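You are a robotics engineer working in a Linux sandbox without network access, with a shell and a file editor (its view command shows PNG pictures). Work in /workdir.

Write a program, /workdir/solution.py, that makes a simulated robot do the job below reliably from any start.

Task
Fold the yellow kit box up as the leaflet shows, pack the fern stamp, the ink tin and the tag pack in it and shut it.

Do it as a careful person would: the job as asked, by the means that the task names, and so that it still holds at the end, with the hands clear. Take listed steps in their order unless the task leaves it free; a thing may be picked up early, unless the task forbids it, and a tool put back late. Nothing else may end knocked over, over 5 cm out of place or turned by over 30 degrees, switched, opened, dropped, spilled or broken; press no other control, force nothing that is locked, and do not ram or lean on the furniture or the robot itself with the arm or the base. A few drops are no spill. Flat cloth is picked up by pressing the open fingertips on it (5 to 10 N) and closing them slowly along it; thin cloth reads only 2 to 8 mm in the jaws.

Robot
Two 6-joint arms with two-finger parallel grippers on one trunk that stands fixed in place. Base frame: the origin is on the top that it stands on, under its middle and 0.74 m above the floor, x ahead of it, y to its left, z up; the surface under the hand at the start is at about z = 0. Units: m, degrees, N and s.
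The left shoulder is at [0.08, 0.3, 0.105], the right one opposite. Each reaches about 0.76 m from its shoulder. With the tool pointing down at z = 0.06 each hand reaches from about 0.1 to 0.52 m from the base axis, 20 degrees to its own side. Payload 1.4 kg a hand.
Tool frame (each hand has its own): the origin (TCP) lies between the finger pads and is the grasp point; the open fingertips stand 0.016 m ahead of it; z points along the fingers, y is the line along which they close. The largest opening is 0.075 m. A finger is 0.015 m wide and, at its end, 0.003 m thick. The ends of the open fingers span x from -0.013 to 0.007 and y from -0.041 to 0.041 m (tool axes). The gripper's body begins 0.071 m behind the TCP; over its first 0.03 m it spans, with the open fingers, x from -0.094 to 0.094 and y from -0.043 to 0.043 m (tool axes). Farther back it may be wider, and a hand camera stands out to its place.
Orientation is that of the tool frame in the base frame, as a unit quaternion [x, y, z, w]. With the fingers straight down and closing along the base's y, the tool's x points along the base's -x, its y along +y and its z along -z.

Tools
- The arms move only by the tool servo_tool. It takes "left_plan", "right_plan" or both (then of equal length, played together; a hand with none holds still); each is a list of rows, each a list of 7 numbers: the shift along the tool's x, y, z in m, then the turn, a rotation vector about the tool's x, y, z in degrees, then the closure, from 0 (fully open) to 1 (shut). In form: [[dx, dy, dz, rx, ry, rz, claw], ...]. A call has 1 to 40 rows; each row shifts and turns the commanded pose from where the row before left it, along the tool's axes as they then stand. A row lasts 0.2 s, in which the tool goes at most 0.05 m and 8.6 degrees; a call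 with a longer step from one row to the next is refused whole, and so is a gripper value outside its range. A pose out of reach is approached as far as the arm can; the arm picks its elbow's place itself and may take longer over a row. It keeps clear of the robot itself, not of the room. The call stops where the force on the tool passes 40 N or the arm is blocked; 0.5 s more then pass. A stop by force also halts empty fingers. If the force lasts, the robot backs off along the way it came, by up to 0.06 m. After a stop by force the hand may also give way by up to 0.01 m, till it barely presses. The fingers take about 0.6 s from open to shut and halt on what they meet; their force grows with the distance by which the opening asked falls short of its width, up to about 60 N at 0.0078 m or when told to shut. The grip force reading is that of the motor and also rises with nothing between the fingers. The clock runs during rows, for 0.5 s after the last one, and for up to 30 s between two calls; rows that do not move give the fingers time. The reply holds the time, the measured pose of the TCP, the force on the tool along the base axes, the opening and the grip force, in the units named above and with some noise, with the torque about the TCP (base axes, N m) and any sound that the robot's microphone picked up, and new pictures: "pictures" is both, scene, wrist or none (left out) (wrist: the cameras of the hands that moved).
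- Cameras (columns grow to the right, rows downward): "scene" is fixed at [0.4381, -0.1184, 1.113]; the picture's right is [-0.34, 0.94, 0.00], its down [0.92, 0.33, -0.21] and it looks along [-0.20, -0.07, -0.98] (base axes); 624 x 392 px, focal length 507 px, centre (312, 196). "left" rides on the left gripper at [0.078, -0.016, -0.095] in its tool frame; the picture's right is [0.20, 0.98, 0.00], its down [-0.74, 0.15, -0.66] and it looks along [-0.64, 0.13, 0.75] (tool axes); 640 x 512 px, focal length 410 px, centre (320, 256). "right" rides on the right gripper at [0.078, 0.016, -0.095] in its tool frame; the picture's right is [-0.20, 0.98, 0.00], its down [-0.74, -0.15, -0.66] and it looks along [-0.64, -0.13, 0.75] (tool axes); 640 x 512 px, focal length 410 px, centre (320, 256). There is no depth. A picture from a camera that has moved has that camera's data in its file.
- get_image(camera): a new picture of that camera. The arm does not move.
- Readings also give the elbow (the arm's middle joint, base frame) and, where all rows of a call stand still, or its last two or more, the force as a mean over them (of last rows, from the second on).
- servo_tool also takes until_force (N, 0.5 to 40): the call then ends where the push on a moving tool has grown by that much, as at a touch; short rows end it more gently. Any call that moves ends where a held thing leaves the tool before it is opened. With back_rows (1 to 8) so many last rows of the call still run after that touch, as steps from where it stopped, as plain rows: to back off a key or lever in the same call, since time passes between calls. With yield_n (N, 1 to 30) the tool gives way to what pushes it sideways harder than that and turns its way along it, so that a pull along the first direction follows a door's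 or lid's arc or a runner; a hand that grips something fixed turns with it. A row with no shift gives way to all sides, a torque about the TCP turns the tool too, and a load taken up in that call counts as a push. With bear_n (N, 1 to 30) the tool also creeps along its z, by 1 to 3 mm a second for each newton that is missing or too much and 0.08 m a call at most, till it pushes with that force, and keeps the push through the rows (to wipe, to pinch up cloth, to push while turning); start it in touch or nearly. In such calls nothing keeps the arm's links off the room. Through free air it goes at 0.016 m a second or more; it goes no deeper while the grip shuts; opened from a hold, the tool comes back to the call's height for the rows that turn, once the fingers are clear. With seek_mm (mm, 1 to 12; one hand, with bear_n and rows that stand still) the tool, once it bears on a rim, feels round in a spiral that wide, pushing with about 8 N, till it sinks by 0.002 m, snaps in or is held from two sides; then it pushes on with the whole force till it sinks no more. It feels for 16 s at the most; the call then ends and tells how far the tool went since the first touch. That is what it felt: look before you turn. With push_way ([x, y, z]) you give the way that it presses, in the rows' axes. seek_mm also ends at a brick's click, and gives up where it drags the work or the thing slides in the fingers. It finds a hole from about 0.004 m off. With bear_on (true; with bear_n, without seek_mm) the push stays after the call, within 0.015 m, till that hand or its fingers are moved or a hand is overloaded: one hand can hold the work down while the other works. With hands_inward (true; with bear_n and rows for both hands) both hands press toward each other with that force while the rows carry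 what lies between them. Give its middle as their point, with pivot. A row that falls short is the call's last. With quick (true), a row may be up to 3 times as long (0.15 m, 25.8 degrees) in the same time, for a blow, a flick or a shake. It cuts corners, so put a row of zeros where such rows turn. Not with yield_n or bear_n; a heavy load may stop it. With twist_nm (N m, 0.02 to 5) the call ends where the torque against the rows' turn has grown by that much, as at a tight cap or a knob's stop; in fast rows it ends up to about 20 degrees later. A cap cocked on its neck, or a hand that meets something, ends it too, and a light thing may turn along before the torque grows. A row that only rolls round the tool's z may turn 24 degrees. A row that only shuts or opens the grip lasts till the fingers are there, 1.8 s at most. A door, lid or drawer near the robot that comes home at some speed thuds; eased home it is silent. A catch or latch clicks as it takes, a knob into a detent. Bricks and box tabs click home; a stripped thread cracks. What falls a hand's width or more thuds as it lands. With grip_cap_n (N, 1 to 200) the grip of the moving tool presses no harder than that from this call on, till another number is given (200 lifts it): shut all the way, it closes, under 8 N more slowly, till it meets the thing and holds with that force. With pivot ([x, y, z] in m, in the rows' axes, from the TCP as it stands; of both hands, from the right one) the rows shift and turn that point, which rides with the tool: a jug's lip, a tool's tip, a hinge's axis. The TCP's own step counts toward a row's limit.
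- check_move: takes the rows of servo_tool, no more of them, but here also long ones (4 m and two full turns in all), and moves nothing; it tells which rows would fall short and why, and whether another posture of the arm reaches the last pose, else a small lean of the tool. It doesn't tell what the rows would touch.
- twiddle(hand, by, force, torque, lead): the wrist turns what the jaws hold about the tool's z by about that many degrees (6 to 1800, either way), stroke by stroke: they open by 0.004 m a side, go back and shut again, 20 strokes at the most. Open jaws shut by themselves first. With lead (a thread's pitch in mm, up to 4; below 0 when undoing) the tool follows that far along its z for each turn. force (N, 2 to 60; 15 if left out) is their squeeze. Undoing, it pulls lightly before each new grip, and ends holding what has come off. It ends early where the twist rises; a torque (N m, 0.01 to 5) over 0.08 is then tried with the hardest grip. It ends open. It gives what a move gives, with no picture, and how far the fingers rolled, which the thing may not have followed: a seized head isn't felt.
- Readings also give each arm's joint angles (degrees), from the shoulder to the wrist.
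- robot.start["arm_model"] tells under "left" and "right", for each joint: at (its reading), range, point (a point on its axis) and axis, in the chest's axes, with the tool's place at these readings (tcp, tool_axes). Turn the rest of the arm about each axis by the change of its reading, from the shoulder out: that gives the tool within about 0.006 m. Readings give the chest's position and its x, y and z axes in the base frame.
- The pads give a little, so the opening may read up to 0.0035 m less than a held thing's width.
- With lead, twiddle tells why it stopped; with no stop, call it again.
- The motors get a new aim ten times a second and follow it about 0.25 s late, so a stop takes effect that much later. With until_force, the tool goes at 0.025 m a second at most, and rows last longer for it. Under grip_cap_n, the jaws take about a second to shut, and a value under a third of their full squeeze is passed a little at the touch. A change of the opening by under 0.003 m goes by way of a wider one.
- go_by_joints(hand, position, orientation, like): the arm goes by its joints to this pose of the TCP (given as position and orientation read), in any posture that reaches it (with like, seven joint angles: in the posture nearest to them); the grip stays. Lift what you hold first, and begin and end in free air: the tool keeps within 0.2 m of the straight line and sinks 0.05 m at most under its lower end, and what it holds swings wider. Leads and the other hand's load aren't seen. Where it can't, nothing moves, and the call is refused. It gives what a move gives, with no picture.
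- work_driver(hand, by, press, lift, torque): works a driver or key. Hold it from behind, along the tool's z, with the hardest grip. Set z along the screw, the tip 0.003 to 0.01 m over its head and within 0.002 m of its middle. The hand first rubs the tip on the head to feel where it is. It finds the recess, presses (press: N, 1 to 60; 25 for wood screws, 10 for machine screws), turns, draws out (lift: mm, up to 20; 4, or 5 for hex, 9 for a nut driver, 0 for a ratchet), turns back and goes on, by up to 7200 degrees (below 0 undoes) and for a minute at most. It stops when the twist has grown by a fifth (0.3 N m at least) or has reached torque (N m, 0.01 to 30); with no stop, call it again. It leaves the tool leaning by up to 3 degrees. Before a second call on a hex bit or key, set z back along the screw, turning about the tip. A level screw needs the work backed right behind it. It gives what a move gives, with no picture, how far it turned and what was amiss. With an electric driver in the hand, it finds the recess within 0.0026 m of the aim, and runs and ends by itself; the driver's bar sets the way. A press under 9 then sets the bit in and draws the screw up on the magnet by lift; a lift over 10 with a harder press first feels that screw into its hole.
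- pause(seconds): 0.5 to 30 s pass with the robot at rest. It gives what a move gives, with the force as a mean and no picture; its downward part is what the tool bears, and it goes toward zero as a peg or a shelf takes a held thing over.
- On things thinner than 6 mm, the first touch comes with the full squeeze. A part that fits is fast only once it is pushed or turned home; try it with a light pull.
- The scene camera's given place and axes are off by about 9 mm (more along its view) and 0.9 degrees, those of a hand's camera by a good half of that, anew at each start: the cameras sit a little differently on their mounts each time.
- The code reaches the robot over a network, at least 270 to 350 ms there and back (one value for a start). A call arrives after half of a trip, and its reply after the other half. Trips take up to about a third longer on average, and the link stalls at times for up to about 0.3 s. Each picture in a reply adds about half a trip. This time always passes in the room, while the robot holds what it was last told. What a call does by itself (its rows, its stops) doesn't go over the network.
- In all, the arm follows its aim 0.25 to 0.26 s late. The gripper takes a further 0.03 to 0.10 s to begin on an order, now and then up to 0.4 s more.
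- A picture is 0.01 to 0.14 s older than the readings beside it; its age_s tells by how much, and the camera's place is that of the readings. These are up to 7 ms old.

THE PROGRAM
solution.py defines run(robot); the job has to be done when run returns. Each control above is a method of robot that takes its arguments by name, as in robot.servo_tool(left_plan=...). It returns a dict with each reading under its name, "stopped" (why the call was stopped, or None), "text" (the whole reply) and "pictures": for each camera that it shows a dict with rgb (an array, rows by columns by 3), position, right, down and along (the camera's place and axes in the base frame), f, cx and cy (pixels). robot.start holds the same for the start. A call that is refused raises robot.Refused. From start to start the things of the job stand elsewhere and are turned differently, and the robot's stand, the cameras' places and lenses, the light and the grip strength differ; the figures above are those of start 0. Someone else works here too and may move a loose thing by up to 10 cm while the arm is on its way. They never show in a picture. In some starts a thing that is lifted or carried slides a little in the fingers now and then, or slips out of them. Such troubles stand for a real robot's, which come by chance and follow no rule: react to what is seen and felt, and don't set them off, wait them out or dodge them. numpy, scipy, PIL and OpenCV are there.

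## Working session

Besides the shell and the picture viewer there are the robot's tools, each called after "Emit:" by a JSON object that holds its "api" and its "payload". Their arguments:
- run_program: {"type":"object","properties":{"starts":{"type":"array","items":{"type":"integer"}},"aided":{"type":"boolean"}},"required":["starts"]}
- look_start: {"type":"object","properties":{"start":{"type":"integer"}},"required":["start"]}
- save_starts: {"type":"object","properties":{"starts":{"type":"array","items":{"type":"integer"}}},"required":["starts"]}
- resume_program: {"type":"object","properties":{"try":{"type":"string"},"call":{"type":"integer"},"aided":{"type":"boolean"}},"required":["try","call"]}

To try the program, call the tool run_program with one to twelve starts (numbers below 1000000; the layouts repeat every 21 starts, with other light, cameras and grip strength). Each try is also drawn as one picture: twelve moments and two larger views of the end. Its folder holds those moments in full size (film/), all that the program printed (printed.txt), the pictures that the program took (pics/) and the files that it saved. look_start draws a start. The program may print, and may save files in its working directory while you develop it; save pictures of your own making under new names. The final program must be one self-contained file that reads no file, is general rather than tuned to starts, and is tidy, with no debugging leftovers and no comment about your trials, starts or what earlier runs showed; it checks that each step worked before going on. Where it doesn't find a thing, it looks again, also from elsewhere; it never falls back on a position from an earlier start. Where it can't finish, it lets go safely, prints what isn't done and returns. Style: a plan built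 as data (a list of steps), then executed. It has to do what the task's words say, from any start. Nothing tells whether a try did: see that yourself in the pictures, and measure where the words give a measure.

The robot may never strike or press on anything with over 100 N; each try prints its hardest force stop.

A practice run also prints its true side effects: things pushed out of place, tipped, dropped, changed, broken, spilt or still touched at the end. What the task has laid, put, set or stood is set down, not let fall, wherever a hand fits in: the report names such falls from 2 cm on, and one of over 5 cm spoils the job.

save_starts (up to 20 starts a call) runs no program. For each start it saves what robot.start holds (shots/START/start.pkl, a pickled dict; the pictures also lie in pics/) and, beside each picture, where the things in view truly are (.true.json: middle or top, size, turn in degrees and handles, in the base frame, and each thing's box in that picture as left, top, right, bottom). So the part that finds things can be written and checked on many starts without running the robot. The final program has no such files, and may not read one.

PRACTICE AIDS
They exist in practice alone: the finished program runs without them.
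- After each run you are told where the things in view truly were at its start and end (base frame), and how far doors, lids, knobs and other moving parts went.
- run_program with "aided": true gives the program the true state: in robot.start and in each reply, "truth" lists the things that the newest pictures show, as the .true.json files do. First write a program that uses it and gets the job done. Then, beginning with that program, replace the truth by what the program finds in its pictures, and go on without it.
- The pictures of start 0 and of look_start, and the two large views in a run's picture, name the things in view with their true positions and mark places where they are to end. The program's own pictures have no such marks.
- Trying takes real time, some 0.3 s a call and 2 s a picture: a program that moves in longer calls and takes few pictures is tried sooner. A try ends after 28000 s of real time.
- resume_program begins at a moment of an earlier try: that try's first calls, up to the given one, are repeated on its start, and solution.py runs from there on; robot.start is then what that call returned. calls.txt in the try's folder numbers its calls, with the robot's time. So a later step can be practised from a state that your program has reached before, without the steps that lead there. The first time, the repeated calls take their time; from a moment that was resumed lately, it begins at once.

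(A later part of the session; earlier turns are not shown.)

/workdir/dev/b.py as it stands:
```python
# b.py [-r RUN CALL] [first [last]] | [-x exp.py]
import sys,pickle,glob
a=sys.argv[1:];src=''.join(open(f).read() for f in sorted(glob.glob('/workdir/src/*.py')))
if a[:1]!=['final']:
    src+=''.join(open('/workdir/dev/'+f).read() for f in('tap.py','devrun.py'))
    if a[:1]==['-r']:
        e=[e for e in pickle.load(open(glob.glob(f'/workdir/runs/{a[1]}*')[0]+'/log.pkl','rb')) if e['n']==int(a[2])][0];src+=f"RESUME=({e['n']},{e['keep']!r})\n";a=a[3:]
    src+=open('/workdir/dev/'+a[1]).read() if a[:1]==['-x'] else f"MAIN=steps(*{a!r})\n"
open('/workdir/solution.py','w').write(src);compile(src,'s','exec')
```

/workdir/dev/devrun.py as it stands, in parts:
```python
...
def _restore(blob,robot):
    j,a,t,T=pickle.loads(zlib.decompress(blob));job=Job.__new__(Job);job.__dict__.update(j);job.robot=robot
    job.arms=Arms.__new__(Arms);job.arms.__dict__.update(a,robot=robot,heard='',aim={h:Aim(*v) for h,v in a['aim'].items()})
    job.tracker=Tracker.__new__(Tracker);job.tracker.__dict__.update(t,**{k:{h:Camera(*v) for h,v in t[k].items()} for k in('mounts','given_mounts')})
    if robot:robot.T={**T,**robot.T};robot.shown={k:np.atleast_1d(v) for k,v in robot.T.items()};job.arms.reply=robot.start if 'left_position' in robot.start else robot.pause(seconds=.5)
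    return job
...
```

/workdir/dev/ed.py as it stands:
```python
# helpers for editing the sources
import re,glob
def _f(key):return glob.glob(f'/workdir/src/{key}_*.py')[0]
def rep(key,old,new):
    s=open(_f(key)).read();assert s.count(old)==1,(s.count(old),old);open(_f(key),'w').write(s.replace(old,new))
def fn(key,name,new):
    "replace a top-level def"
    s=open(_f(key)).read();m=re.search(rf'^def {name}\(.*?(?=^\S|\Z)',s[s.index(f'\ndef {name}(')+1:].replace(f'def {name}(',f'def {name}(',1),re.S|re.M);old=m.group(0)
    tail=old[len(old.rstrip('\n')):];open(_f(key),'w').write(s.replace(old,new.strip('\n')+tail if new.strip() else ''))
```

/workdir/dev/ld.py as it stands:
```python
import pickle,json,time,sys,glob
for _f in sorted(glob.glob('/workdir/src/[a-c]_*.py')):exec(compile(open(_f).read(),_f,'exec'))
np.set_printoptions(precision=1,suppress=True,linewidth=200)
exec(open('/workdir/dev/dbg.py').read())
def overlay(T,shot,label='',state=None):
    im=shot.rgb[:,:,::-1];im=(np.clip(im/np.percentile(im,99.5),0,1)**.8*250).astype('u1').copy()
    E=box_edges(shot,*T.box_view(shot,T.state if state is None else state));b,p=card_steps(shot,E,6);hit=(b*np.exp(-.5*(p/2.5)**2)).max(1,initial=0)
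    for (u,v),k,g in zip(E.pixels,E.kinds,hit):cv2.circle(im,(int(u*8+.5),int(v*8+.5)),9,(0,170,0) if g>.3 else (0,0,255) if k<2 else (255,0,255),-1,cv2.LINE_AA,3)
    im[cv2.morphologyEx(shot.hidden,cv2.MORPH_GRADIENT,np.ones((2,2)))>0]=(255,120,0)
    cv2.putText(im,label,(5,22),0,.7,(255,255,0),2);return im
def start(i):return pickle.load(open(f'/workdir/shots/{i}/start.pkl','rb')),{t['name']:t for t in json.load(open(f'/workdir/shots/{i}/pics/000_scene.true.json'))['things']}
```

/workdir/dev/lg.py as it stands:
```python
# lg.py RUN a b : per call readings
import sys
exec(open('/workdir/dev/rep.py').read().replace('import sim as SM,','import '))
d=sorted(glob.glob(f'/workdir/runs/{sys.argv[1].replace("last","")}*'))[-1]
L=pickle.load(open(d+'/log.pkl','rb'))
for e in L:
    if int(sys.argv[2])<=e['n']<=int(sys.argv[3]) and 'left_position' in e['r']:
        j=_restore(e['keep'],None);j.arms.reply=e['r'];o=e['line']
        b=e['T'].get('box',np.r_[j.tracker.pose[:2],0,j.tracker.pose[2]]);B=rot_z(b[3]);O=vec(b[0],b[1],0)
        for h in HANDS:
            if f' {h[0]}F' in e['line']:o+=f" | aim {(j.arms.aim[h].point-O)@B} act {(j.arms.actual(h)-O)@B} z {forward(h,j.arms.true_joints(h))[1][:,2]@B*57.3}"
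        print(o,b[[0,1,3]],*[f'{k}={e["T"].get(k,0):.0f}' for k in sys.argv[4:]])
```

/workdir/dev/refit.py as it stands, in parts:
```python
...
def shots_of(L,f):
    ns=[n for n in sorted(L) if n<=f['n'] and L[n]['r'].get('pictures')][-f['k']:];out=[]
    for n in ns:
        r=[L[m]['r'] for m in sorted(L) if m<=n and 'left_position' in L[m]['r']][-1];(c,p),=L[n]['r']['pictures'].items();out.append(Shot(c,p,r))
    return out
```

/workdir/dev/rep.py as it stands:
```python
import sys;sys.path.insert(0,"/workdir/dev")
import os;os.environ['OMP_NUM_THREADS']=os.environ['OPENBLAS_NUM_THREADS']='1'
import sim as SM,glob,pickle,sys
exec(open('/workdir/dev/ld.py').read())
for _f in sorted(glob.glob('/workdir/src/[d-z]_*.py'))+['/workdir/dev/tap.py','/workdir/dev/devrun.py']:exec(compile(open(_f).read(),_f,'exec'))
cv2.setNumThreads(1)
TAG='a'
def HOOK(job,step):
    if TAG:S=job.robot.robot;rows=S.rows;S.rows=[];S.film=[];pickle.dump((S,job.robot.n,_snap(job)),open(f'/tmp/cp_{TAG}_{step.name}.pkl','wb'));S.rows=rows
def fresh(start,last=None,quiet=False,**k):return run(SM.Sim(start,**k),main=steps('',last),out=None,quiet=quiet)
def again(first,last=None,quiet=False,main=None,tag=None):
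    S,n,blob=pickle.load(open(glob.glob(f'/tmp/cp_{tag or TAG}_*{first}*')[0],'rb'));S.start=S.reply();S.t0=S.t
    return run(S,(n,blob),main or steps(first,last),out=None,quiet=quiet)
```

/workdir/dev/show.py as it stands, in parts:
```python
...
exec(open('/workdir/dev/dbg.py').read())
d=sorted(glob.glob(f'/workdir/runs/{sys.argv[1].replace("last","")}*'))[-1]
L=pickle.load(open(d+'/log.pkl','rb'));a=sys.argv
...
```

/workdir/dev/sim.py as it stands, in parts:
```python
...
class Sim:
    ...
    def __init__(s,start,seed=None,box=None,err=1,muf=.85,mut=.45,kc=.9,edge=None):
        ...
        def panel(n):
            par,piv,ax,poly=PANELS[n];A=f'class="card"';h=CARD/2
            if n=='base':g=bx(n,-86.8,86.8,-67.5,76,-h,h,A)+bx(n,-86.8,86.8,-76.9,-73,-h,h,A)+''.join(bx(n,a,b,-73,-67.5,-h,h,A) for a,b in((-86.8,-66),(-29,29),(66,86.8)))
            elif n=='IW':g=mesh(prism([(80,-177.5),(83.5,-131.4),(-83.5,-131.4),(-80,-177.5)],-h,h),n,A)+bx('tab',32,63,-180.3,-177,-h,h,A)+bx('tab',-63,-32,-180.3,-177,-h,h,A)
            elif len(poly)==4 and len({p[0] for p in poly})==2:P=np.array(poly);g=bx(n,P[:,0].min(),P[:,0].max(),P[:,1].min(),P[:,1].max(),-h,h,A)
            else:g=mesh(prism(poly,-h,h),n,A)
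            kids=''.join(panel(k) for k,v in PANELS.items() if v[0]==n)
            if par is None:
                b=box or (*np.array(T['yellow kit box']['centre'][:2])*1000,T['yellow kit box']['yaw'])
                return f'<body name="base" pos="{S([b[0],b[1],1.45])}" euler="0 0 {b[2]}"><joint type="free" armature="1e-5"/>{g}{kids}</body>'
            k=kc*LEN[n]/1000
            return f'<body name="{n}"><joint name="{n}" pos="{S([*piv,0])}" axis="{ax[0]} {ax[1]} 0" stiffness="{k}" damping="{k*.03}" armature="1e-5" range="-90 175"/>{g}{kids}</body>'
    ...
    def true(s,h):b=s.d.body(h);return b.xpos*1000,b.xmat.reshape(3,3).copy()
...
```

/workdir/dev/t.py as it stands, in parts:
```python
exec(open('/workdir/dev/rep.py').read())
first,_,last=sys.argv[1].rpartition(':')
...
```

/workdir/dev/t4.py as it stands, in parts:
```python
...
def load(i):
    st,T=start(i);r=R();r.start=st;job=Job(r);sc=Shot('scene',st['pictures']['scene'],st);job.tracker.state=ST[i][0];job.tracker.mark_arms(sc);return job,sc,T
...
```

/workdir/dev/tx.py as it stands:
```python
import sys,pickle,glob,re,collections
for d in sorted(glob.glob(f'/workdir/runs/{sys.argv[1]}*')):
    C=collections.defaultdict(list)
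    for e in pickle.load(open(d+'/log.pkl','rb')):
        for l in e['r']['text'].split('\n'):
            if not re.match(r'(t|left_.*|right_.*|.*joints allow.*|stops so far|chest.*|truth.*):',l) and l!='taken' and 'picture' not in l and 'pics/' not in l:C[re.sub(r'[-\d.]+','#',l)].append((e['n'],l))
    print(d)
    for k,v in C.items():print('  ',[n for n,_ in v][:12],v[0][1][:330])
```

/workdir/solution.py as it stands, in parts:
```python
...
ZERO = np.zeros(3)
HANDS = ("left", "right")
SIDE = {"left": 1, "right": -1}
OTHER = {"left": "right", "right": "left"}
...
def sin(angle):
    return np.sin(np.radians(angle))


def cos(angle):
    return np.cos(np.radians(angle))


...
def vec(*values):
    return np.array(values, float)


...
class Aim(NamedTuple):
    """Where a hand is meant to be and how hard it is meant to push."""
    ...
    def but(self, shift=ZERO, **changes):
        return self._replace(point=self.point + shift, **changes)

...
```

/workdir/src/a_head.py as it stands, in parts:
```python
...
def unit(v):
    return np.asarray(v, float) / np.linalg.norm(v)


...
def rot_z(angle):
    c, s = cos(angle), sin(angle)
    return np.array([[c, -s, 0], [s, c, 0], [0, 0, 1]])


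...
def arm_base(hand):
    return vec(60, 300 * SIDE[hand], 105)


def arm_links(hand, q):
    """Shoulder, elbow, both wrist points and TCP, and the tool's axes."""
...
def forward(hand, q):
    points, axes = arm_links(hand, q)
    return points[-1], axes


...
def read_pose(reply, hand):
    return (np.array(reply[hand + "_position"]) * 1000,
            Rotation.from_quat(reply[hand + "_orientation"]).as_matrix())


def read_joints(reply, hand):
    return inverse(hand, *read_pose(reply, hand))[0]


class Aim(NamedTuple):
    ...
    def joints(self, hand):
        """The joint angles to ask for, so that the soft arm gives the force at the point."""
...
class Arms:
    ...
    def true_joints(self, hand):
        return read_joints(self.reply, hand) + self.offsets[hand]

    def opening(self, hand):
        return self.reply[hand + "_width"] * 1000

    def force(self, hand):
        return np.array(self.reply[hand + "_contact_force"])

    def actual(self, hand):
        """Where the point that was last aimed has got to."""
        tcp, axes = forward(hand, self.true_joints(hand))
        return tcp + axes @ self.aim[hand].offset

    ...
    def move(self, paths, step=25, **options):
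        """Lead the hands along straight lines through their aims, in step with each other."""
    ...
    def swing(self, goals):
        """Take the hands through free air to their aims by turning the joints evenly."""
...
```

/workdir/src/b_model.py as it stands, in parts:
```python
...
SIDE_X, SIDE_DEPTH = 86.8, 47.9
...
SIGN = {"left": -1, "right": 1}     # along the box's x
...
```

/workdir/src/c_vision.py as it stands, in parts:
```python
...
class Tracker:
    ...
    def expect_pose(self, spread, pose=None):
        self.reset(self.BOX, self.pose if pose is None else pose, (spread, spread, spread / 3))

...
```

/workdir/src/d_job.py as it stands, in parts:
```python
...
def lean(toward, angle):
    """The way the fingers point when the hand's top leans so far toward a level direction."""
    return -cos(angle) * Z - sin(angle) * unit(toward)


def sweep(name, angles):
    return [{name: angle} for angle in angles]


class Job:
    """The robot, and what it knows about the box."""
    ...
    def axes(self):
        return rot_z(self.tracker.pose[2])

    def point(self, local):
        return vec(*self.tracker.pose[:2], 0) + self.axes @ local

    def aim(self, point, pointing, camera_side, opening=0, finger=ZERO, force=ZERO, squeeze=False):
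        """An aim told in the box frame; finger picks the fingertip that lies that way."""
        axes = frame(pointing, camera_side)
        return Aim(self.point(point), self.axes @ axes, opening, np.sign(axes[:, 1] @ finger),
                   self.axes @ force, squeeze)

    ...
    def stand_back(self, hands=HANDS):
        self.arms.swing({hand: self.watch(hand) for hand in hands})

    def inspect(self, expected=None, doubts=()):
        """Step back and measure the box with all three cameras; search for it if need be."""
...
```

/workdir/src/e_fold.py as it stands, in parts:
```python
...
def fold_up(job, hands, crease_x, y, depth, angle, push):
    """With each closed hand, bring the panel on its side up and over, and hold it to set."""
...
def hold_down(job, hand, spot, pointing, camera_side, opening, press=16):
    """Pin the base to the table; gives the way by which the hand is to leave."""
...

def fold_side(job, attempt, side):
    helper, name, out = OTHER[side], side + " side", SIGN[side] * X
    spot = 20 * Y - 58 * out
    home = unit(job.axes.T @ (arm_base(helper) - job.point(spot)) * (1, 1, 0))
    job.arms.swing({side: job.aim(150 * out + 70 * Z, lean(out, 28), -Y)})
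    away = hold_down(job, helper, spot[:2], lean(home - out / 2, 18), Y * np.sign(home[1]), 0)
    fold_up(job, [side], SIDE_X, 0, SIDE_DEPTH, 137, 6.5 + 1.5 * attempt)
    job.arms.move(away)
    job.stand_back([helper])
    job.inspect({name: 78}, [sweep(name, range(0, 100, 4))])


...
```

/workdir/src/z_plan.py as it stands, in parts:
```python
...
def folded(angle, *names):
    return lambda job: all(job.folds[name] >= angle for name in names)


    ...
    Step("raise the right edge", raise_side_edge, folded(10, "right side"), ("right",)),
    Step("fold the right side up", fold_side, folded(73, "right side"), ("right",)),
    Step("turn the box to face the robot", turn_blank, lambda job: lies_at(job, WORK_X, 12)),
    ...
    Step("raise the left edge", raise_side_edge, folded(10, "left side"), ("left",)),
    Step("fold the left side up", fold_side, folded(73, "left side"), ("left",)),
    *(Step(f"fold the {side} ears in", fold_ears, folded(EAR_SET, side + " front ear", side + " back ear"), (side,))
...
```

```bash
cd /workdir/dev; cat > cl.py <<'E'
exec(open('/workdir/dev/rep.py').read())
import mujoco,json
TAG=None
S=SM.Sim(6,err=0);J=Job(S)
LAY=[(lambda t:(t['centre'][0]*1000,t['centre'][1]*1000,t['yaw']))({t['name']:t for t in json.load(open(f'/workdir/shots/{i}/pics/000_scene.true.json'))['things']}['yellow kit box']) for i in range(21)]
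G={k:[i for i,n in enumerate(S.gname) if n.startswith(k) and n[1:] in('upper','fore','wrist','body','motor','rod','cam','fingtip','fingroot')] for k in 'lr'};G['m']=[i for i,n in enumerate(S.gname) if n=='mast']
def put(h,a):
    q=a.but(force=ZERO).joints(h);S.d.qpos[S.qa[h]]=np.radians(q-SM.Q0);S.d.qpos[S.fa[h]]=a.opening/2000;mujoco.mj_kinematics(S.m,S.d);return q
def dist(A,B):return min((round(mujoco.mj_geomDistance(S.m,S.d,a,b,.2,None)*1000),S.gname[a],S.gname[b]) for a in A for b in B if np.linalg.norm(S.d.geom_xpos[a]-S.d.geom_xpos[b])<.6)
def clear(l,r):
    put('left',l);put('right',r);return dist(G['l'],G['r']),dist(G['l']+G['r'],G['m'])
E
cat > /tmp/a.py <<'E'
exec(open('/workdir/dev/cl.py').read())
for sx,sy,ln,k in((-58,20,18,.5),(-50,30,35,.2),(-30,30,35,.3),(-30,30,35,0),(-50,30,35,0),(-50,30,35,-.2)):
  o=[];m=[]
  for p in LAY:
    J.tracker.expect_pose(1,p);spot=vec(sx,sy,3);home=unit(J.axes.T@(arm_base('left')-J.point(spot))*(1,1,0))
    l=J.aim(spot,lean(home-k*X,ln),home-k*X)
    c=[clear(l,J.aim(pt,lean(X,28),-Y)) for pt in((147,0,5),(87,0,35),(62,0,25))];o.append(min(a for a,b in c));m.append(min(b for a,b in c))
  print(sx,sy,ln,k,[a[0] for a in o],min(o),min(m))
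for p in LAY:
    J.tracker.expect_pose(1,p);print([int(np.degrees(np.arcsin(-(forward('right',J.aim(pt,lean(X,28),-Y).joints('right'))[1][:,2]@J.axes)[0]))) for pt in((135,0,5),(62,0,25))],end=' ')
E
python3 /tmp/a.py
```

```text
-58 20 18 0.5 [-53, 0, -27, 0, -28, 0, -32, -28, 0, -6, 0, 0, 0, 0, 0, -49, 0, 0, -15, 0, -12] (-53, 'lwrist', 'rupper') (-7, 'lcam', 'mast')
-50 30 35 0.2 [0, 0, 0, 0, 0, 0, 0, 0, 0, 0, 0, 0, 0, 0, 0, -9, 54, 0, 0, 0, 0] (-9, 'lwrist', 'rupper') (0, 'lcam', 'mast')
-30 30 35 0.3 [0, 0, 0, 0, 0, 0, 0, 0, 0, 0, 0, 0, 0, 0, 0, -7, 0, 0, 0, 0, 0] (-7, 'lwrist', 'rupper') (0, 'lcam', 'mast')
-30 30 35 0 [0, 0, 0, 0, 0, 38, 0, 0, 0, 0, 0, 0, 0, 0, 32, 0, 0, 0, 0, 0, 0] (0, 'lbody', 'rbody') (0, 'lbody', 'mast')
-50 30 35 0 [0, 0, 0, 0, 0, 0, 0, 0, 0, 0, 0, 0, 0, 0, 0, -6, 0, 0, 0, 0, 0] (-6, 'lwrist', 'rupper') (0, 'lfingroot', 'mast')
-50 30 35 -0.2 [0, 0, 0, 0, 0, 0, 0, 0, 0, 0, 0, 0, 0, 0, 0, -5, 0, 0, 0, 0, 0] (-5, 'lwrist', 'rupper') (0, 'lcam', 'mast')
[25, 27] [21, 27] [16, 23] [17, 24] [10, 17] [25, 28] [16, 23] [10, 19] [25, 28] [18, 25] [23, 27] [27, 28] [27, 28] [26, 28] [28, 28] [22, 28] [28, 28] [27, 28] [23, 28] [23, 28] [11, 19] 
```

```bash
cd /workdir/dev; python3 - <<'E'
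s=open('cl.py').read().split('\n')
s=[l if not l.startswith('def dist') else '''_k=np.arange(3000)+.5;_z=1-2*_k/3000;DIRS=np.vstack([np.c_[np.sqrt(1-_z*_z)*np.cos(2.39996*_k),np.sqrt(1-_z*_z)*np.sin(2.39996*_k),_z],[(cos(a),sin(a),0) for a in range(0,360,5)]])
VS=[np.unique(np.vstack([f[1] for f in fs]).round(2),axis=0) for fs in S.faces]
def dist(A,B):
    pr=lambda i:(VS[i]@S.d.geom_xmat[i].reshape(3,3).T+S.d.geom_xpos[i]*1000)@DIRS.T
    hi={a:pr(a).max(0) for a in A};lo={b:pr(b).min(0) for b in B};return min((round((lo[b]-hi[a]).max()),S.gname[a],S.gname[b]) for a in A for b in B)''' for l in s]
open('cl.py','w').write('\n'.join(s))
E
sed -i '/^for p in LAY:/,$d' /tmp/a.py; python3 /tmp/a.py
```

```text
-58 20 18 0.5 [-54, 35, -32, 16, -29, 41, -33, -30, 40, -7, 38, 30, 42, 15, 38, -50, 39, 28, -19, 36, -13] (-54, 'lwrist', 'rupper') (-7, 'lcam', 'mast')
-50 30 35 0.2 [7, 48, 31, 45, 17, 59, 19, 28, 49, 47, 54, 52, 50, 50, 53, -12, 54, 49, 42, 57, 33] (-12, 'lwrist', 'rupper') (10, 'lcam', 'mast')
-30 30 35 0.3 [7, 29, 23, 27, 16, 41, 19, 20, 29, 26, 35, 34, 29, 31, 35, -9, 36, 30, 29, 39, 17] (-9, 'lwrist', 'rupper') (8, 'lcam', 'mast')
-30 30 35 0 [14, 29, 28, 24, 20, 37, 25, 19, 30, 29, 32, 31, 32, 29, 31, -3, 32, 30, 31, 35, 17] (-3, 'lwrist', 'rupper') (45, 'lcam', 'mast')
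-50 30 35 0 [10, 50, 34, 44, 19, 56, 24, 30, 51, 50, 51, 50, 53, 49, 51, -9, 52, 50, 45, 55, 37] (-9, 'lwrist', 'rupper') (33, 'lcam', 'mast')
-50 30 35 -0.2 [11, 53, 35, 43, 20, 53, 28, 29, 55, 51, 49, 49, 56, 50, 49, -8, 50, 52, 49, 52, 41] (-8, 'lwrist', 'rupper') (38, 'lbody', 'mast')
```

```bash
cd /workdir/dev; cat > /tmp/a.py <<'E'
exec(open('/workdir/dev/cl.py').read())
for sx,sy,ln,sw,y in((-50,45,40,0,-10),(-50,35,40,30,0),(-50,35,40,-30,0),(-50,35,40,-60,0),(-45,35,45,-45,0),(-45,25,45,-60,0)):
  o=[];m=[];z=[]
  for p in LAY:
    J.tracker.expect_pose(1,p);spot=vec(sx,sy,3);home=unit(J.axes.T@(arm_base('left')-J.point(spot))*(1,1,0))
    l=J.aim(spot,lean(home,ln),home);l=l.but(axes=l.axes@rot_z(-sw))
    c=[clear(l,J.aim(pt,lean(X,28),-Y)) for pt in((147,y,5),(87,y,35),(62,y,25))];o.append(min(a for a,b in c));m.append(min(b for a,b in c))
    z.append(min(((VS[i]@S.d.geom_xmat[i].reshape(3,3).T+S.d.geom_xpos[i]*1000)[:,2].min().round(),S.gname[i]) for i in G['l'] if 'tip' not in S.gname[i]))
  print(sx,sy,ln,sw,[a[0] for a in o],min(o),min(m),min(z))
E
python3 /tmp/a.py
```

```text
-50 45 40 0 [36, 54, 49, 51, 38, 67, 48, 37, 54, 52, 59, 58, 55, 54, 59, 19, 60, 54, 54, 64, 41] (19, 'lwrist', 'rupper') (25, 'lbody', 'mast') (np.float64(23.0), 'lcam')
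-50 35 40 30 [19, 31, 13, 44, 2, 66, 17, 3, 29, 20, 56, 52, 24, 42, 54, 17, 57, 36, 28, 63, 20] (2, 'lbody', 'rbody') (-1, 'lcam', 'mast') (np.float64(26.0), 'lfingroot')
-50 35 40 -30 [30, 83, 56, 83, 42, 83, 43, 45, 81, 69, 87, 88, 74, 90, 88, 14, 86, 87, 66, 84, 54] (14, 'lwrist', 'rupper') (21, 'lbody', 'mast') (np.float64(22.0), 'lcam')
-50 35 40 -60 [29, 91, 61, 93, 55, 111, 52, 48, 90, 79, 105, 95, 87, 85, 103, 17, 105, 94, 61, 101, 61] (17, 'lbody', 'rupper') (-3, 'lbody', 'mast') (np.float64(24.0), 'lfingroot')
-45 35 45 -45 [36, 85, 64, 94, 49, 102, 64, 46, 82, 72, 103, 101, 77, 93, 102, 28, 104, 89, 71, 104, 70] (28, 'lbody', 'rupper') (9, 'lbody', 'mast') (np.float64(16.0), 'lcam')
-45 25 45 -60 [29, 90, 63, 91, 58, 106, 54, 50, 88, 78, 105, 92, 84, 83, 104, 20, 106, 93, 61, 97, 66] (20, 'lbody', 'rupper') (-1, 'lbody', 'mast') (np.float64(21.0), 'lfingroot')
```

```bash
cd /workdir/dev; cat > /tmp/e.py <<'E'
exec(open('ed.py').read())
fn('e','fold_side','''
def fold_side(job, attempt, side, hold_y, hold_lean):
    helper, name, out = OTHER[side], side + " side", SIGN[side] * X
    spot = hold_y * Y - 46 * out
    home = job.axes.T @ (arm_base(helper) - job.point(spot)) * (1, 1, 0)
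    job.arms.swing({side: job.aim(150 * out + 70 * Z, lean(out, 28), -Y)})
    away = hold_down(job, helper, spot[:2], lean(home, hold_lean), rot_z(-20 * SIDE[helper]) @ home, 0, 18)
    fold_up(job, [side], SIDE_X, 0, SIDE_DEPTH, 137, 6.5 + 1.5 * attempt)
    job.arms.move(away)
    job.stand_back([helper])
    job.inspect({name: 78}, [sweep(name, range(0, 100, 4))])
''')
rep('z','folded(73, "right side"), ("right",))','folded(73, "right side"), ("right", 40, 42))')
rep('z','folded(73, "left side"), ("left",))','folded(73, "left side"), ("left", 0, 25))')
E
python3 /tmp/e.py; cat > /tmp/a.py <<'E'
exec(open('/workdir/dev/cl.py').read())
for side,hy,ln,LL in(('right',40,42,LAY),('left',0,25,[(280,-115,-90),(280,-80,-90)])):
  o=[];m=[];helper=OTHER[side];out=SIGN[side]*X
  for p in LL:
    J.tracker.expect_pose(1,p);spot=hy*Y-46*out;home=unit(J.axes.T@(arm_base(helper)-J.point(spot))*(1,1,0))
    l=J.aim(spot,lean(home,ln),rot_z(-20*SIDE[helper])@home)
    c=[clear(*[l,J.aim(x*out+z*Z,lean(out,28),-Y)][::SIGN[side]]) for x,z in((147,5),(87,35),(62,25))];o.append(min(a for a,b in c));m.append(min(b for a,b in c))
  print([a[0] for a in o],min(o),min(m))
E
python3 /tmp/a.py; cd ..; python3 dev/b.py; cat o
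```

```text
[41, 81, 60, 77, 46, 79, 54, 43, 79, 68, 81, 82, 73, 84, 82, 26, 81, 84, 75, 79, 65] (26, 'lwrist', 'rupper') (21, 'lbody', 'mast')
[34, 34] (34, 'lbody', 'rbody') (156, 'lcam', 'mast')
#!/bin/bash
cd /workdir; d=$(ls -d runs/* | tail -1); echo $d; tail -n +${1:-1} $d/out.txt | cut -c1-230; grep -v '^$' $d/printed.txt | tail -5 | cut -c1-300
```

Emit:
{"api": "run_program", "payload": {"starts": [9,15], "aided": true}}

```text
start 9: the program ran to its end; ended at 123 s after 64 calls; force stops 1, the hardest at 40 N; side effects: none; picture: runs/028_start9/film.png
truly, at the start (base frame, m): yellow kit box middle [0.251, -0.153, 0.002], turned 10.0 degrees; fern stamp middle [0.301, -0.481, 0.015], turned 72.0 degrees; yellow kit box inside top [0.251, -0.151, 0.003], turned 10.0 degrees; ink tin middle [0.217, -0.455, 0.015], turned 72.0 degrees; tag pack middle [0.133, -0.428, 0.015], turned 72.0 degrees; folded teal t-shirt middle [0.075, -0.675, 0.031], turned 91.0 degrees; orange t-shirt middle [0.325, -0.644, 0.032], its own corners (two of the hem, then the upper outer ends) [[0.293, -0.622, 0.001], [0.293, -0.642, 0.003], [0.341, -0.734, 0.001], [0.261, -0.582, 0.006]], the middle of its top edge [0.436, -0.61, 0.004], 21% lying open; yellow t-shirt middle [0.3, 0.184, 0.032], its own corners (two of the hem, then the upper outer ends) [[0.332, 0.162, 0.001], [0.332, 0.182, 0.003], [0.284, 0.274, 0.001], [0.365, 0.122, 0.006]], the middle of its top edge [0.188, 0.151, 0.007], 21% lying open; folded teal t-shirt middle [0.065, -0.679, 0.01], turned 89.0 degrees; goods board middle [0.217, -0.455, 0.003], turned 72.0 degrees; baren knob middle [0.205, -0.83, 0.017], turned -90.0 degrees; yellow kit box right lid wing middle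 [0.315, 0.061, 0.003], turned to 0.0 degrees (shut 90.0, open 0.0); yellow kit box lid flap middle [0.2, 0.13, 0.004], turned to -0.0 degrees (shut 90.0, open 0.0); yellow kit box lid middle [0.216, 0.04, 0.003], turned to 0.6 degrees (shut 90.0, open 0.0); yellow kit box inner wall middle [0.278, -0.306, 0.002], turned to 0.0 degrees (shut 90.0, open 0.0); yellow kit box right back ear middle [0.342, -0.035, 0.002], turned to 0.0 degrees (shut 90.0, open 0.0)
truly, at the end (base frame, m): yellow kit box middle [0.255, -0.148, 0.002], turned 6.0 degrees; fern stamp middle [0.301, -0.481, 0.015], turned 72.0 degrees; yellow kit box inside top [0.254, -0.146, 0.003], turned 6.0 degrees; ink tin middle [0.217, -0.455, 0.015], turned 72.0 degrees; tag pack middle [0.133, -0.428, 0.015], turned 72.0 degrees; yellow kit box lid middle [0.233, 0.047, 0.003], turned to 0.7 degrees (shut 90.0, open 0.0); yellow kit box left front ear middle [0.156, -0.262, 0.002], turned to 0.4 degrees (shut 90.0, open 0.0); yellow kit box left lid wing middle [0.133, 0.039, 0.003], turned to -0.0 degrees (shut 90.0, open 0.0); yellow kit box lid flap middle [0.222, 0.138, 0.005], turned to -0.0 degrees (shut 90.0, open 0.0); yellow kit box wall top middle [0.269, -0.275, 0.002], turned to -0.1 degrees (shut 90.0, open 0.0); yellow kit box inner wall middle [0.272, -0.302, 0.002], turned to -0.1 degrees (shut 90.0, open 0.0); yellow kit box front wall middle [0.266, -0.248, 0.002], turned to 0.6 degrees (shut 90.0, open 0.0); yellow kit box back wall middle [0.243, -0.048, 0.002], turned to 0.3 degrees (shut 90.0, open 0.0); yellow kit box right lid wing middle [0.332, 0.061, 0.003], turned to 0.0 degrees (shut 90.0, open 0.0); yellow kit box left back ear middle [0.134, -0.061, 0.002], turned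 to 0.3 degrees (shut 90.0, open 0.0); yellow kit box left side middle [0.145, -0.16, 0.002], turned to 0.3 degrees (shut 90.0, open 0.0)
truly, parts that move: yellow kit box right lid wing turns from 90 (shut) to 0 (open) degrees: 0 at the start, 0 to 0 on the way, 0 at the end; yellow kit box lid flap turns from 90 (shut) to 0 (open) degrees: -0 at the start, -0 to -0 on the way, -0 at the end; yellow kit box lid turns from 90 (shut) to 0 (open) degrees: 0.6 at the start, 0.3 to 0.7 on the way, 0.7 at the end; yellow kit box inner wall turns from 90 (shut) to 0 (open) degrees: 0 at the start, -0.1 to 0 on the way, -0.1 at the end; yellow kit box right back ear turns from 90 (shut) to 0 (open) degrees: 0 at the start, 0 to 0.5 on the way, 0.5 at the end; yellow kit box left front ear turns from 90 (shut) to 0 (open) degrees: 0.4 at the start, 0.4 to 0.5 on the way, 0.4 at the end; yellow kit box back wall turns from 90 (shut) to 0 (open) degrees: 0.2 at the start, 0.2 to 0.6 on the way, 0.3 at the end; yellow kit box left side turns from 90 (shut) to 0 (open) degrees: 0.1 at the start, 0.1 to 0.3 on the way, 0.3 at the end

start 15: the program ran to its end; ended at 142 s after 68 calls; force stops 1, the hardest at 40 N; side effects: none; picture: runs/028_start15/film.png
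truly, at the start (base frame, m): yellow kit box middle [0.24, -0.214, 0.002], turned 23.0 degrees; fern stamp middle [0.382, -0.492, 0.015], turned 89.0 degrees; yellow kit box inside top [0.239, -0.212, 0.003], turned 23.0 degrees; ink tin middle [0.294, -0.49, 0.015], turned 89.0 degrees; tag pack middle [0.206, -0.488, 0.015], turned 89.0 degrees; folded teal t-shirt middle [0.075, -0.675, 0.031], turned 91.0 degrees; orange t-shirt middle [0.325, -0.644, 0.032], its own corners (two of the hem, then the upper outer ends) [[0.293, -0.622, 0.001], [0.293, -0.642, 0.003], [0.341, -0.734, 0.001], [0.261, -0.582, 0.006]], the middle of its top edge [0.436, -0.61, 0.004], 21% lying open; folded teal t-shirt middle [0.065, -0.679, 0.01], turned 89.0 degrees; yellow t-shirt middle [0.3, 0.184, 0.032], its own corners (two of the hem, then the upper outer ends) [[0.332, 0.162, 0.001], [0.332, 0.182, 0.003], [0.284, 0.274, 0.001], [0.364, 0.122, 0.006]], the middle of its top edge [0.189, 0.15, 0.004], 21% lying open; goods board middle [0.294, -0.49, 0.003], turned 89.0 degrees; baren knob middle [0.205, -0.83, 0.017], turned -90.0 degrees; yellow kit box left front ear middle [0.178, -0.351, 0.002], turned to -0.0 degrees (shut 90.0, open 0.0); yellow kit box inner wall middle [0.3, -0.357, 0.002], turned to 0.0 degrees (shut 90.0, open 0.0); baren cover middle [0.175, -0.935, 0.011], turned 90.0 degrees; yellow kit box wall top middle [0.29, -0.332, 0.002], turned to -0.0 degrees (shut 90.0, open 0.0); yellow kit box right lid wing middle [0.255, 0.009, 0.002], turned to 0.0 degrees (shut 90.0, open 0.0)
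truly, at the end (base frame, m): yellow kit box middle [0.239, -0.214, 0.002], turned 22.0 degrees; fern stamp middle [0.382, -0.492, 0.015], turned 89.0 degrees; yellow kit box inside top [0.238, -0.212, 0.003], turned 22.0 degrees; ink tin middle [0.294, -0.49, 0.015], turned 89.0 degrees; tag pack middle [0.206, -0.488, 0.015], turned 89.0 degrees; yellow kit box right side middle [0.34, -0.172, 0.011], turned to 21.8 degrees (shut 90.0, open 0.0); yellow kit box back wall middle [0.201, -0.121, 0.002], turned to 0.0 degrees (shut 90.0, open 0.0); yellow kit box right back ear middle [0.301, -0.08, 0.011], turned to 0.2 degrees (shut 90.0, open 0.0); yellow kit box right front ear middle [0.379, -0.267, 0.011], turned to 0.1 degrees (shut 90.0, open 0.0); yellow kit box lid middle [0.164, -0.032, 0.002], turned to -0.0 degrees (shut 90.0, open 0.0); yellow kit box right lid wing middle [0.256, 0.009, 0.002], turned to 0.3 degrees (shut 90.0, open 0.0); yellow kit box lid flap middle [0.13, 0.052, 0.002], turned to 0.0 degrees (shut 90.0, open 0.0); yellow kit box front wall middle [0.277, -0.307, 0.002], turned to 0.6 degrees (shut 90.0, open 0.0); yellow kit box left side middle [0.137, -0.256, 0.002], turned to 0.1 degrees (shut 90.0, open 0.0); yellow kit box wall top middle [0.288, -0.332, 0.002], turned to -0.0 degrees (shut 90.0, open 0.0); yellow kit box inner wall middle [0.298, -0.357, 0.002], turned to -0.1 degrees (shut 90.0, open 0.0)
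truly, parts that move: yellow kit box left front ear turns from 90 (shut) to 0 (open) degrees: -0 at the start, -0 to 0.3 on the way, 0.3 at the end; yellow kit box inner wall turns from 90 (shut) to 0 (open) degrees: 0 at the start, -0.1 to 0 on the way, -0.1 at the end; yellow kit box wall top turns from 90 (shut) to 0 (open) degrees: -0 at the start, -0 to -0 on the way, -0 at the end; yellow kit box right lid wing turns from 90 (shut) to 0 (open) degrees: 0 at the start, 0 to 0.3 on the way, 0.3 at the end; yellow kit box back wall turns from 90 (shut) to 0 (open) degrees: -0 at the start, -0 to 0.2 on the way, 0 at the end; yellow kit box right side turns from 90 (shut) to 0 (open) degrees: 0 at the start, 0 to 44.7 on the way, 21.8 at the end; yellow kit box left side turns from 90 (shut) to 0 (open) degrees: 0 at the start, 0 to 0.1 on the way, 0.1 at the end; yellow kit box right back ear turns from 90 (shut) to 0 (open) degrees: 0 at the start, 0 to 0.3 on the way, 0.2 at the end
```

```bash
cd /workdir; cut -c1-200 runs/028_start9/out.txt runs/028_start15/out.txt; cd dev; python3 lg.py 028_start9 21 30 RS | cut -c1-200
```

```text
== @0 find the flat box
   @3 see1 0.88 13.1,-21.4,0.8
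   @10 see3 0.94 8.6,-0.1,0.6
== @21 raise the right edge
   @23 see1 0.73 -3.0,-6.8,0.1
#26 pry t53 rF1,0,1 w55  box=249,-153,2,10,0  stopped in row 7 (right hand): the force on the tool passed its limit at 40 N (the readings are from after the stop); the commanded pose is now the measur
raise the right edge: a move fell short: stopped in row 7 (right hand): the force on the tool passed its limit at 40 N (the readings are from after the stop); the commanded pose is now the measured on
   @34 see3 0.89 -4.0,-4.1,-0.6
   @36 see1 0.73 -4.4,-4.5,-0.4
#42 pry t78 rF0,1,21 w52  box=251,-152,2,9,0 RS=2  
#43 pry t81 rF1,1,19 w50  RS=0  
#45 pry t88 rF-2,-2,0 w64  t-shirt=302,184,32,0,0  
   @50 see3 0.89 -3.9,-5.1,-0.6 RS~-2
   @52 see1 0.73 -4.3,-4.8,-0.5
#56 pry t106 rF2,2,24 w53  RS=2  
#57 pry t110 rF1,0,22 w50  RS=12  
#59 pry t117 rF-1,-1,0 w63  box=252,-149,2,8,0 t-shirt=304,185,32,0,0  
#60 stand_back t120 lF1,1,-1 w0 rF0,1,0 w0  box=255,-148,2,6,0  
   @64 see3 0.87 -4.5,-5.2,-0.6 RS~10(12)
NOT DONE raise the right edge
== @64 end t=121.4
== @0 find the flat box
   @3 see1 0.96 -2.7,-10.6,-0.2
   @10 see3 0.94 -8.1,-1.6,0.1
   @19 see3 0.95 3.7,1.8,0.9
== @21 raise the right edge
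#28 pry t58 rF1,1,21 w52  box=242,-212,2,23,0 RS=3  
#29 pry t63 rF5,1,16 w50  RS=10  
#31 pry t70 rF0,-1,0 w63  box=238,-214,2,22,0  
   @36 see3 0.94 -0.9,0.9,0.7 RS~8
#42 pry t90 rF0,-1,0 w51  RS=12  stopped in row 7 (right hand): the force on the tool passed its limit at 40 N (the readings are from after the stop); the commanded pose is now the measured one
raise the right edge: a move fell short: stopped in row 7 (right hand): the force on the tool passed its limit at 40 N (the readings are from after the stop); the commanded pose is now the measured on
#56 pry t113 rF2,1,24 w52  box=240,-213,2,22,0 RS=15  
#57 pry t118 rF2,0,22 w50  RS=45  
#59 pry t125 rF-1,0,-1 w63  RS=22  
   @64 see3 0.94 -0.3,0.4,0.4 RS~20(22)
== @64 fold the right side up
fold the right side up: a move fell short: out of reach
.py", line 1359, in carry
    print(f'== @{tap.n} {step.name}');return _carry(job,step)
                                             ~~~~~~^^^^^^^^^^
  File "solution.py", line 1287, in carry_out
    job.let_go()
    ~~~~~~~~~~^^
  File "solution.py", line 943, in let_go
    arms.move({hand: [out, out.but(Z * max(0, 150 - out.point[2]))]})
    ~~~~~~~~~^^^^^^^^^^^^^^^^^^^^^^^^^^^^^^^^^^^^^^^^^^^^^^^^^^^^^^^^
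  File "solution.py", line 249, in move
    self._play(rows, last, options)
    ~~~~~~~~~~^^^^^^^^^^^^^^^^^^^^^
  File "solution.py", line 304, in _play
    raise Failure(f"a move fell short: {self.reply['stopped'] or 'out of reach'}")
<run_path>.Failure: a move fell short: out of reach

== @68 end t=141.9
#21 find_blank t43 rF0,0,1 w0 | aim [-104.6 -126.7  150. ] act [-103.4 -125.9  151.3] z [ 12.4   2.6 -55.9] [ 251. -153.   10.] RS=-0
#22 pry t47 lF0,1,0 w0 rF1,1,1 w75 | aim [  6.  270.1 150. ] act [  5.9 271.5 148.2] z [  7.6  -8.5 -56.2] | aim [65.3 -2.8 62.8] act [64.4 -3.  60.8] z [ -1.9  -0.2 -57.3] [ 251. -153.   10.] RS=-0
#24 pry t49 rF0,1,0 w75 | aim [61.6 -6.1 14.8] act [60.9 -6.2 14.3] z [ -1.8  -0.2 -57.3] [ 251. -153.   10.] RS=-0
#25 pry t51 rF-8,-2,24 w74 | aim [61.6 -6.1  2.8] act [60.5 -5.3 -0.4] z [ -2.8   0.  -57.2] [ 251. -153.   10.] RS=-0
#26 pry t53 rF1,0,1 w55 | aim [82.6 -6.5  2.8] act [78.2 -7.4  3.3] z [ -2.3  -0.3 -57.3] [ 249. -153.   10.] RS=1
#27 let_go t55 lF0,1,0 w16 rF0,0,0 w71 | aim [  2.2 270.8 148.4] act [  2.2 270.8 148.4] z [  7.7  -8.4 -56.2] | aim [103.8  -5.5   2.3] act [105.4  -3.2   1.3] z [ -1.9   0.3 -57.3] [ 249. -153.    9
#28 let_go t56 lF0,1,0 w16 | aim [  2.2 270.8 150. ] act [  2.  270.5 150.7] z [  7.6  -8.6 -56.1] [ 249. -153.    9.] RS=1
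#29 let_go t58 rF0,0,0 w71 | aim [106.2  -5.1 150. ] act [107.4  -4.3 146.7] z [  3.1   2.2 -57.2] [ 249. -153.    9.] RS=1
#30 stand_back t62 lF-1,0,-1 w0 rF0,1,-1 w0 | aim [ -8.3 196.9 150. ] act [ -8.2 197.7 149.2] z [  7.9  -8.7 -56.1] | aim [-101.  -132.7  150. ] act [-102.5 -133.   150.9] z [ 13.4   3.1 -55.6] [ 249.
```

```bash
cd /workdir/dev; python3 tx.py 028_start15 | cut -c1-420 | tail -6; cat > lg.py <<'E'
# lg.py RUN a b [keys]: per call readings, in the estimated box frame
exec(open('/workdir/dev/rep.py').read().replace('import sim as SM,','import '))
d=sorted(glob.glob(f'/workdir/runs/{sys.argv[1].replace("last","")}*'))[-1]
L=pickle.load(open(d+'/log.pkl','rb'));f=lambda v,n=0:','.join(f'{a:.{n}f}' for a in np.round(v,n)+0)
for e in L:
    if int(sys.argv[2])<=e['n']<=int(sys.argv[3]) and 'left_position' in e['r']:
        j=_restore(e['keep'],None);A=j.arms;A.reply=e['r'];o=f"#{e['n']} {e['tag']}";B=j.axes;O=j.point(ZERO)
        for h in HANDS:
            if f' {h[0]}F' in e['line']:o+=f" |{h[0]} aim {f((A.aim[h].point-O)@B)} act {f((A.actual(h)-O)@B,1)} z {f((forward(h,A.true_joints(h))[1][:,2]@B*57.3)[:2])} F {f(A.force(h)@B)} w{A.opening(h):.1f} g{e['r'][h+'_grip_force']:.0f}"
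        print(o,f(e['T']['box'][[0,1,3]]) if 'box' in e['T'] else '',*[f'{k}={e["T"].get(k,0):.0f}' for k in sys.argv[4:]])
E
python3 lg.py 028_start9 40 43 RS;python3 lg.py 028_start9 55 57 RS; python3 lg.py 028_start15 26 29 RS; python3 lg.py 028_start15 55 68 RS
```

```text
/workdir/runs/028_start15
   [42] stopped in row 7 (right hand): the force on the tool passed its limit at 40 N (the readings are from after the stop); the commanded pose is now the measured one
   [66, 68] left hand out of reach, approached as far as the arm can: row 7 (row 7: the arm would meet the other arm; short by 0.023 m and 6.0 degrees)
#40 settle |r aim 66,0,15 act 66.0,0.0,13.2 z -2,0 F 1,0,0 w74.5 g0 249,-153,9 RS=1
#41 pry |r aim 66,0,3 act 70.6,4.8,0.3 z -2,1 F -1,0,22 w74.8 g1 249,-153,9 RS=1
#42 pry |r aim 85,0,3 act 84.3,6.0,0.7 z -2,2 F 0,1,21 w51.6 g6 251,-152,9 RS=2
#43 pry |r aim 80,0,3 act 78.0,6.6,-0.2 z 27,3 F 1,0,19 w49.6 g0 251,-152,9 RS=0
#55 pry |r aim 66,0,3 act 66.1,-0.5,0.3 z -3,0 F -8,-1,26 w74.2 g0 250,-151,8 RS=0
#56 pry |r aim 85,0,3 act 82.8,0.7,0.3 z -2,0 F 2,2,24 w53.1 g13 251,-151,9 RS=2
#57 pry |r aim 80,0,3 act 74.2,1.3,-2.6 z 26,1 F 1,0,22 w49.9 g0 251,-151,9 RS=12
#26 settle |r aim 66,0,15 act 65.7,0.1,13.7 z -2,0 F 0,0,0 w75.0 g0 240,-214,23 RS=0
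#27 pry |r aim 66,0,3 act 71.5,3.8,0.9 z -3,1 F -7,1,23 w74.4 g0 240,-214,23 RS=0
#28 pry |r aim 85,0,3 act 84.8,4.8,1.0 z -2,1 F 1,1,21 w52.4 g8 242,-212,23 RS=3
#29 pry |r aim 80,0,3 act 77.3,4.1,-3.1 z 27,1 F 5,-1,16 w49.6 g0 242,-212,23 RS=10
#55 pry |r aim 66,0,3 act 65.2,1.6,1.0 z -3,0 F -7,0,25 w73.8 g0 237,-215,22 RS=12
#56 pry |r aim 85,0,3 act 84.3,2.7,1.5 z -1,1 F 2,0,24 w51.7 g6 240,-213,22 RS=15
#57 pry |r aim 80,0,3 act 76.8,2.1,-3.7 z 27,1 F 2,-1,22 w50.3 g0 240,-213,22 RS=45
#58 pry 240,-213,22 RS=45
#59 pry |r aim 79,0,73 act 79.7,-1.1,71.9 z 0,0 F -1,0,-1 w63.4 g0 239,-214,22 RS=22
#60 stand_back |l aim 73,245,150 act 73.2,245.4,149.3 z 5,-11 F 0,1,-1 w0.0 g40 |r aim -94,-54,150 act -93.6,-54.1,151.0 z 13,0 F 1,-1,2 w0.0 g36 239,-214,22 RS=22
#61 inspect 239,-214,22 RS=22
#65 fold_side |r aim 150,0,70 act 152.2,0.5,69.8 z -11,1 F -1,0,-1 w0.0 g36 239,-214,22 RS=22
#66 hold_down |l aim -46,40,93 act 17.4,114.2,110.1 z 1,-29 F 0,1,1 w0.0 g40 239,-214,22 RS=22
#67 let_go |l aim 17,114,110 act 17.4,114.5,108.9 z 1,-29 F 0,0,1 w16.1 g0 |r aim 152,0,70 act 153.4,0.4,69.7 z -11,0 F 1,0,-1 w16.1 g0 239,-214,22 RS=22
#68 let_go |l aim 17,114,150 act 17.3,114.5,108.8 z 1,-29 F -1,0,0 w16.1 g0 239,-214,22 RS=22
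```

View /workdir/runs/028_start15/film.png

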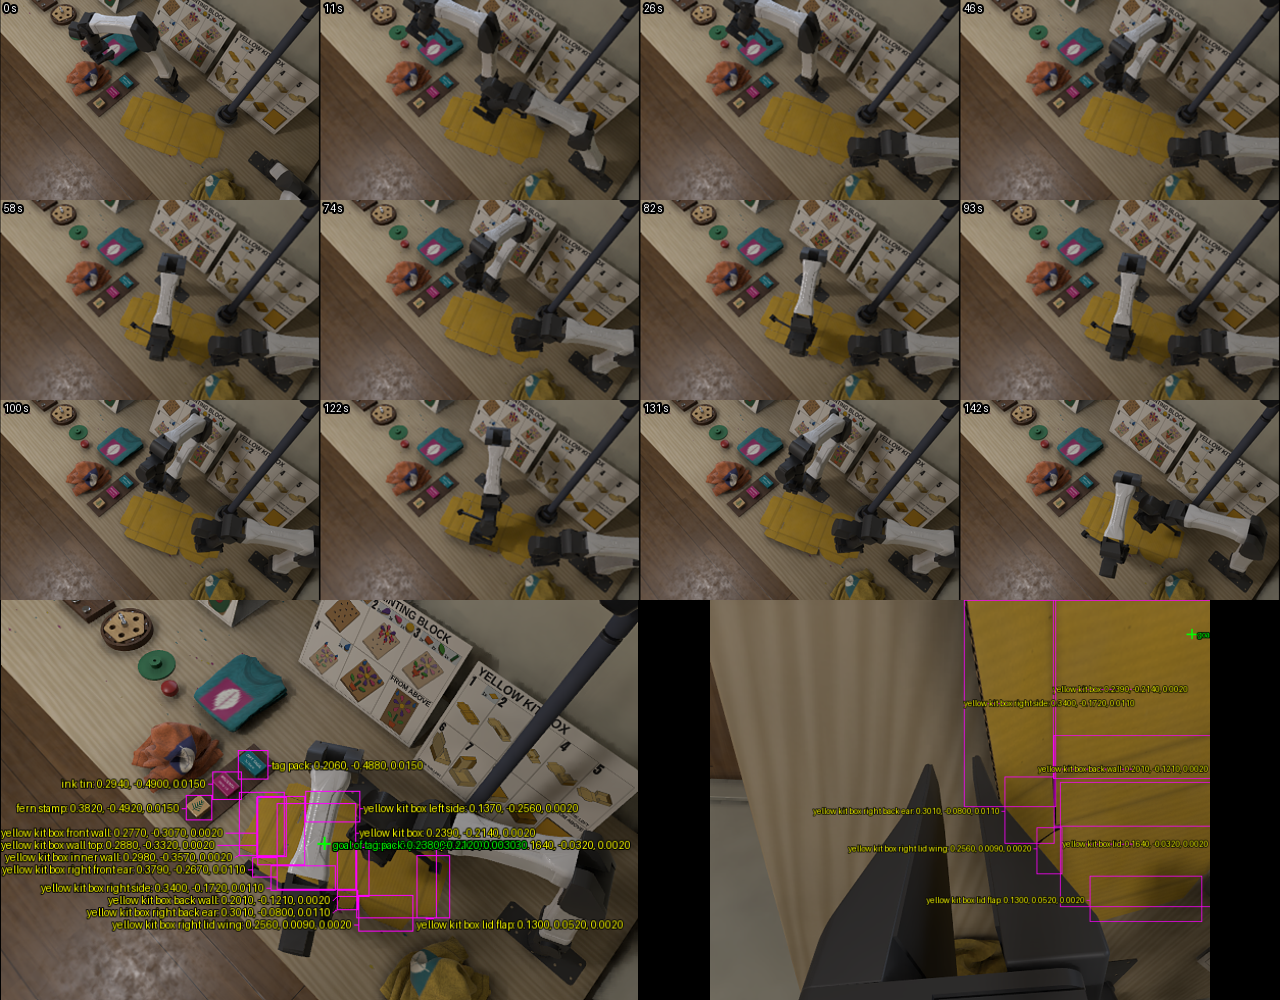

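```bash
cd /workdir/dev; cat > /tmp/a.py <<'E'
exec(open('/workdir/dev/cl.py').read())
L=pickle.load(open('/workdir/runs/028_start15/log.pkl','rb'));e=[e for e in L if e['n']==66][0];j=_restore(e['keep'],None)
def A(p,R):return Aim(p+16*R[:,2],R)
r=A(*read_pose(e['r'],'right'));l=A(*read_pose(e['r'],'left'))
print(clear(l,r),clear(l.but(20*Z),r),clear(l.but(40*Z),r))
e0=[e for e in L if e['n']==65][0];q0=read_joints(e0['r'],'left');q1=j.arms.joints['left']-j.arms.offsets['left']
for s in np.linspace(.5,1,6):a=A(*forward('left',q0+(q1-q0)*s));print(s,np.linalg.norm(a.point-l.point).round(),clear(a,r)[0])
print(arm_links('left',read_joints(e['r'],'left'))[0],arm_links('right',read_joints(e['r'],'right'))[0])
print([x for x in L if x['n']==68][0]['r']['text'][-300:])
E
python3 /tmp/a.py
```

```text
((57, 'lwrist', 'rfore'), (94, 'lfore', 'mast')) ((49, 'lwrist', 'rfore'), (94, 'lfore', 'mast')) ((43, 'lwrist', 'rfore'), (94, 'lfore', 'mast'))
0.5 24.0 (59, 'lwrist', 'rfore')
0.6 2.0 (56, 'lwrist', 'rfore')
0.7 25.0 (46, 'lfingroot', 'rupper')
0.8 50.0 (31, 'lfingroot', 'rupper')
0.9 74.0 (16, 'lfingroot', 'rupper')
1.0 99.0 (0, 'lfingroot', 'rupper')
[array([ 66.3, 281. , 105. ]), array([ 86.1, 221.3, 361.4]), array([165.6, -18. , 356. ]), array([178. , -55.2, 293.2]), array([205.4, -99.9, 129.4])] [array([  77.2, -289.9,  105. ]), array([ 191.8, -222.6,  333.2]), array([409. , -95.1, 320.4]), array([ 396.7, -102.3,  247.8]), array([ 381.6, -151.3,   83.6])]
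ht_joint angles: [30.5, 30.2, 0.0, 76.4, 84.3, 87.0, -83.1]
right_elbow: [0.192, -0.222, 0.3329]
left joints allow a turn about the tool's z of: [110.0, 0.0]
chest position: [-0.0002, 0.0001, 0.1051]
chest axes: [[1.0, 0.0, 0.0], [0.0, 1.0, 0.0], [0.0, 0.0, 1.0]]
stops so far: 1, the hardest at 40 N
```

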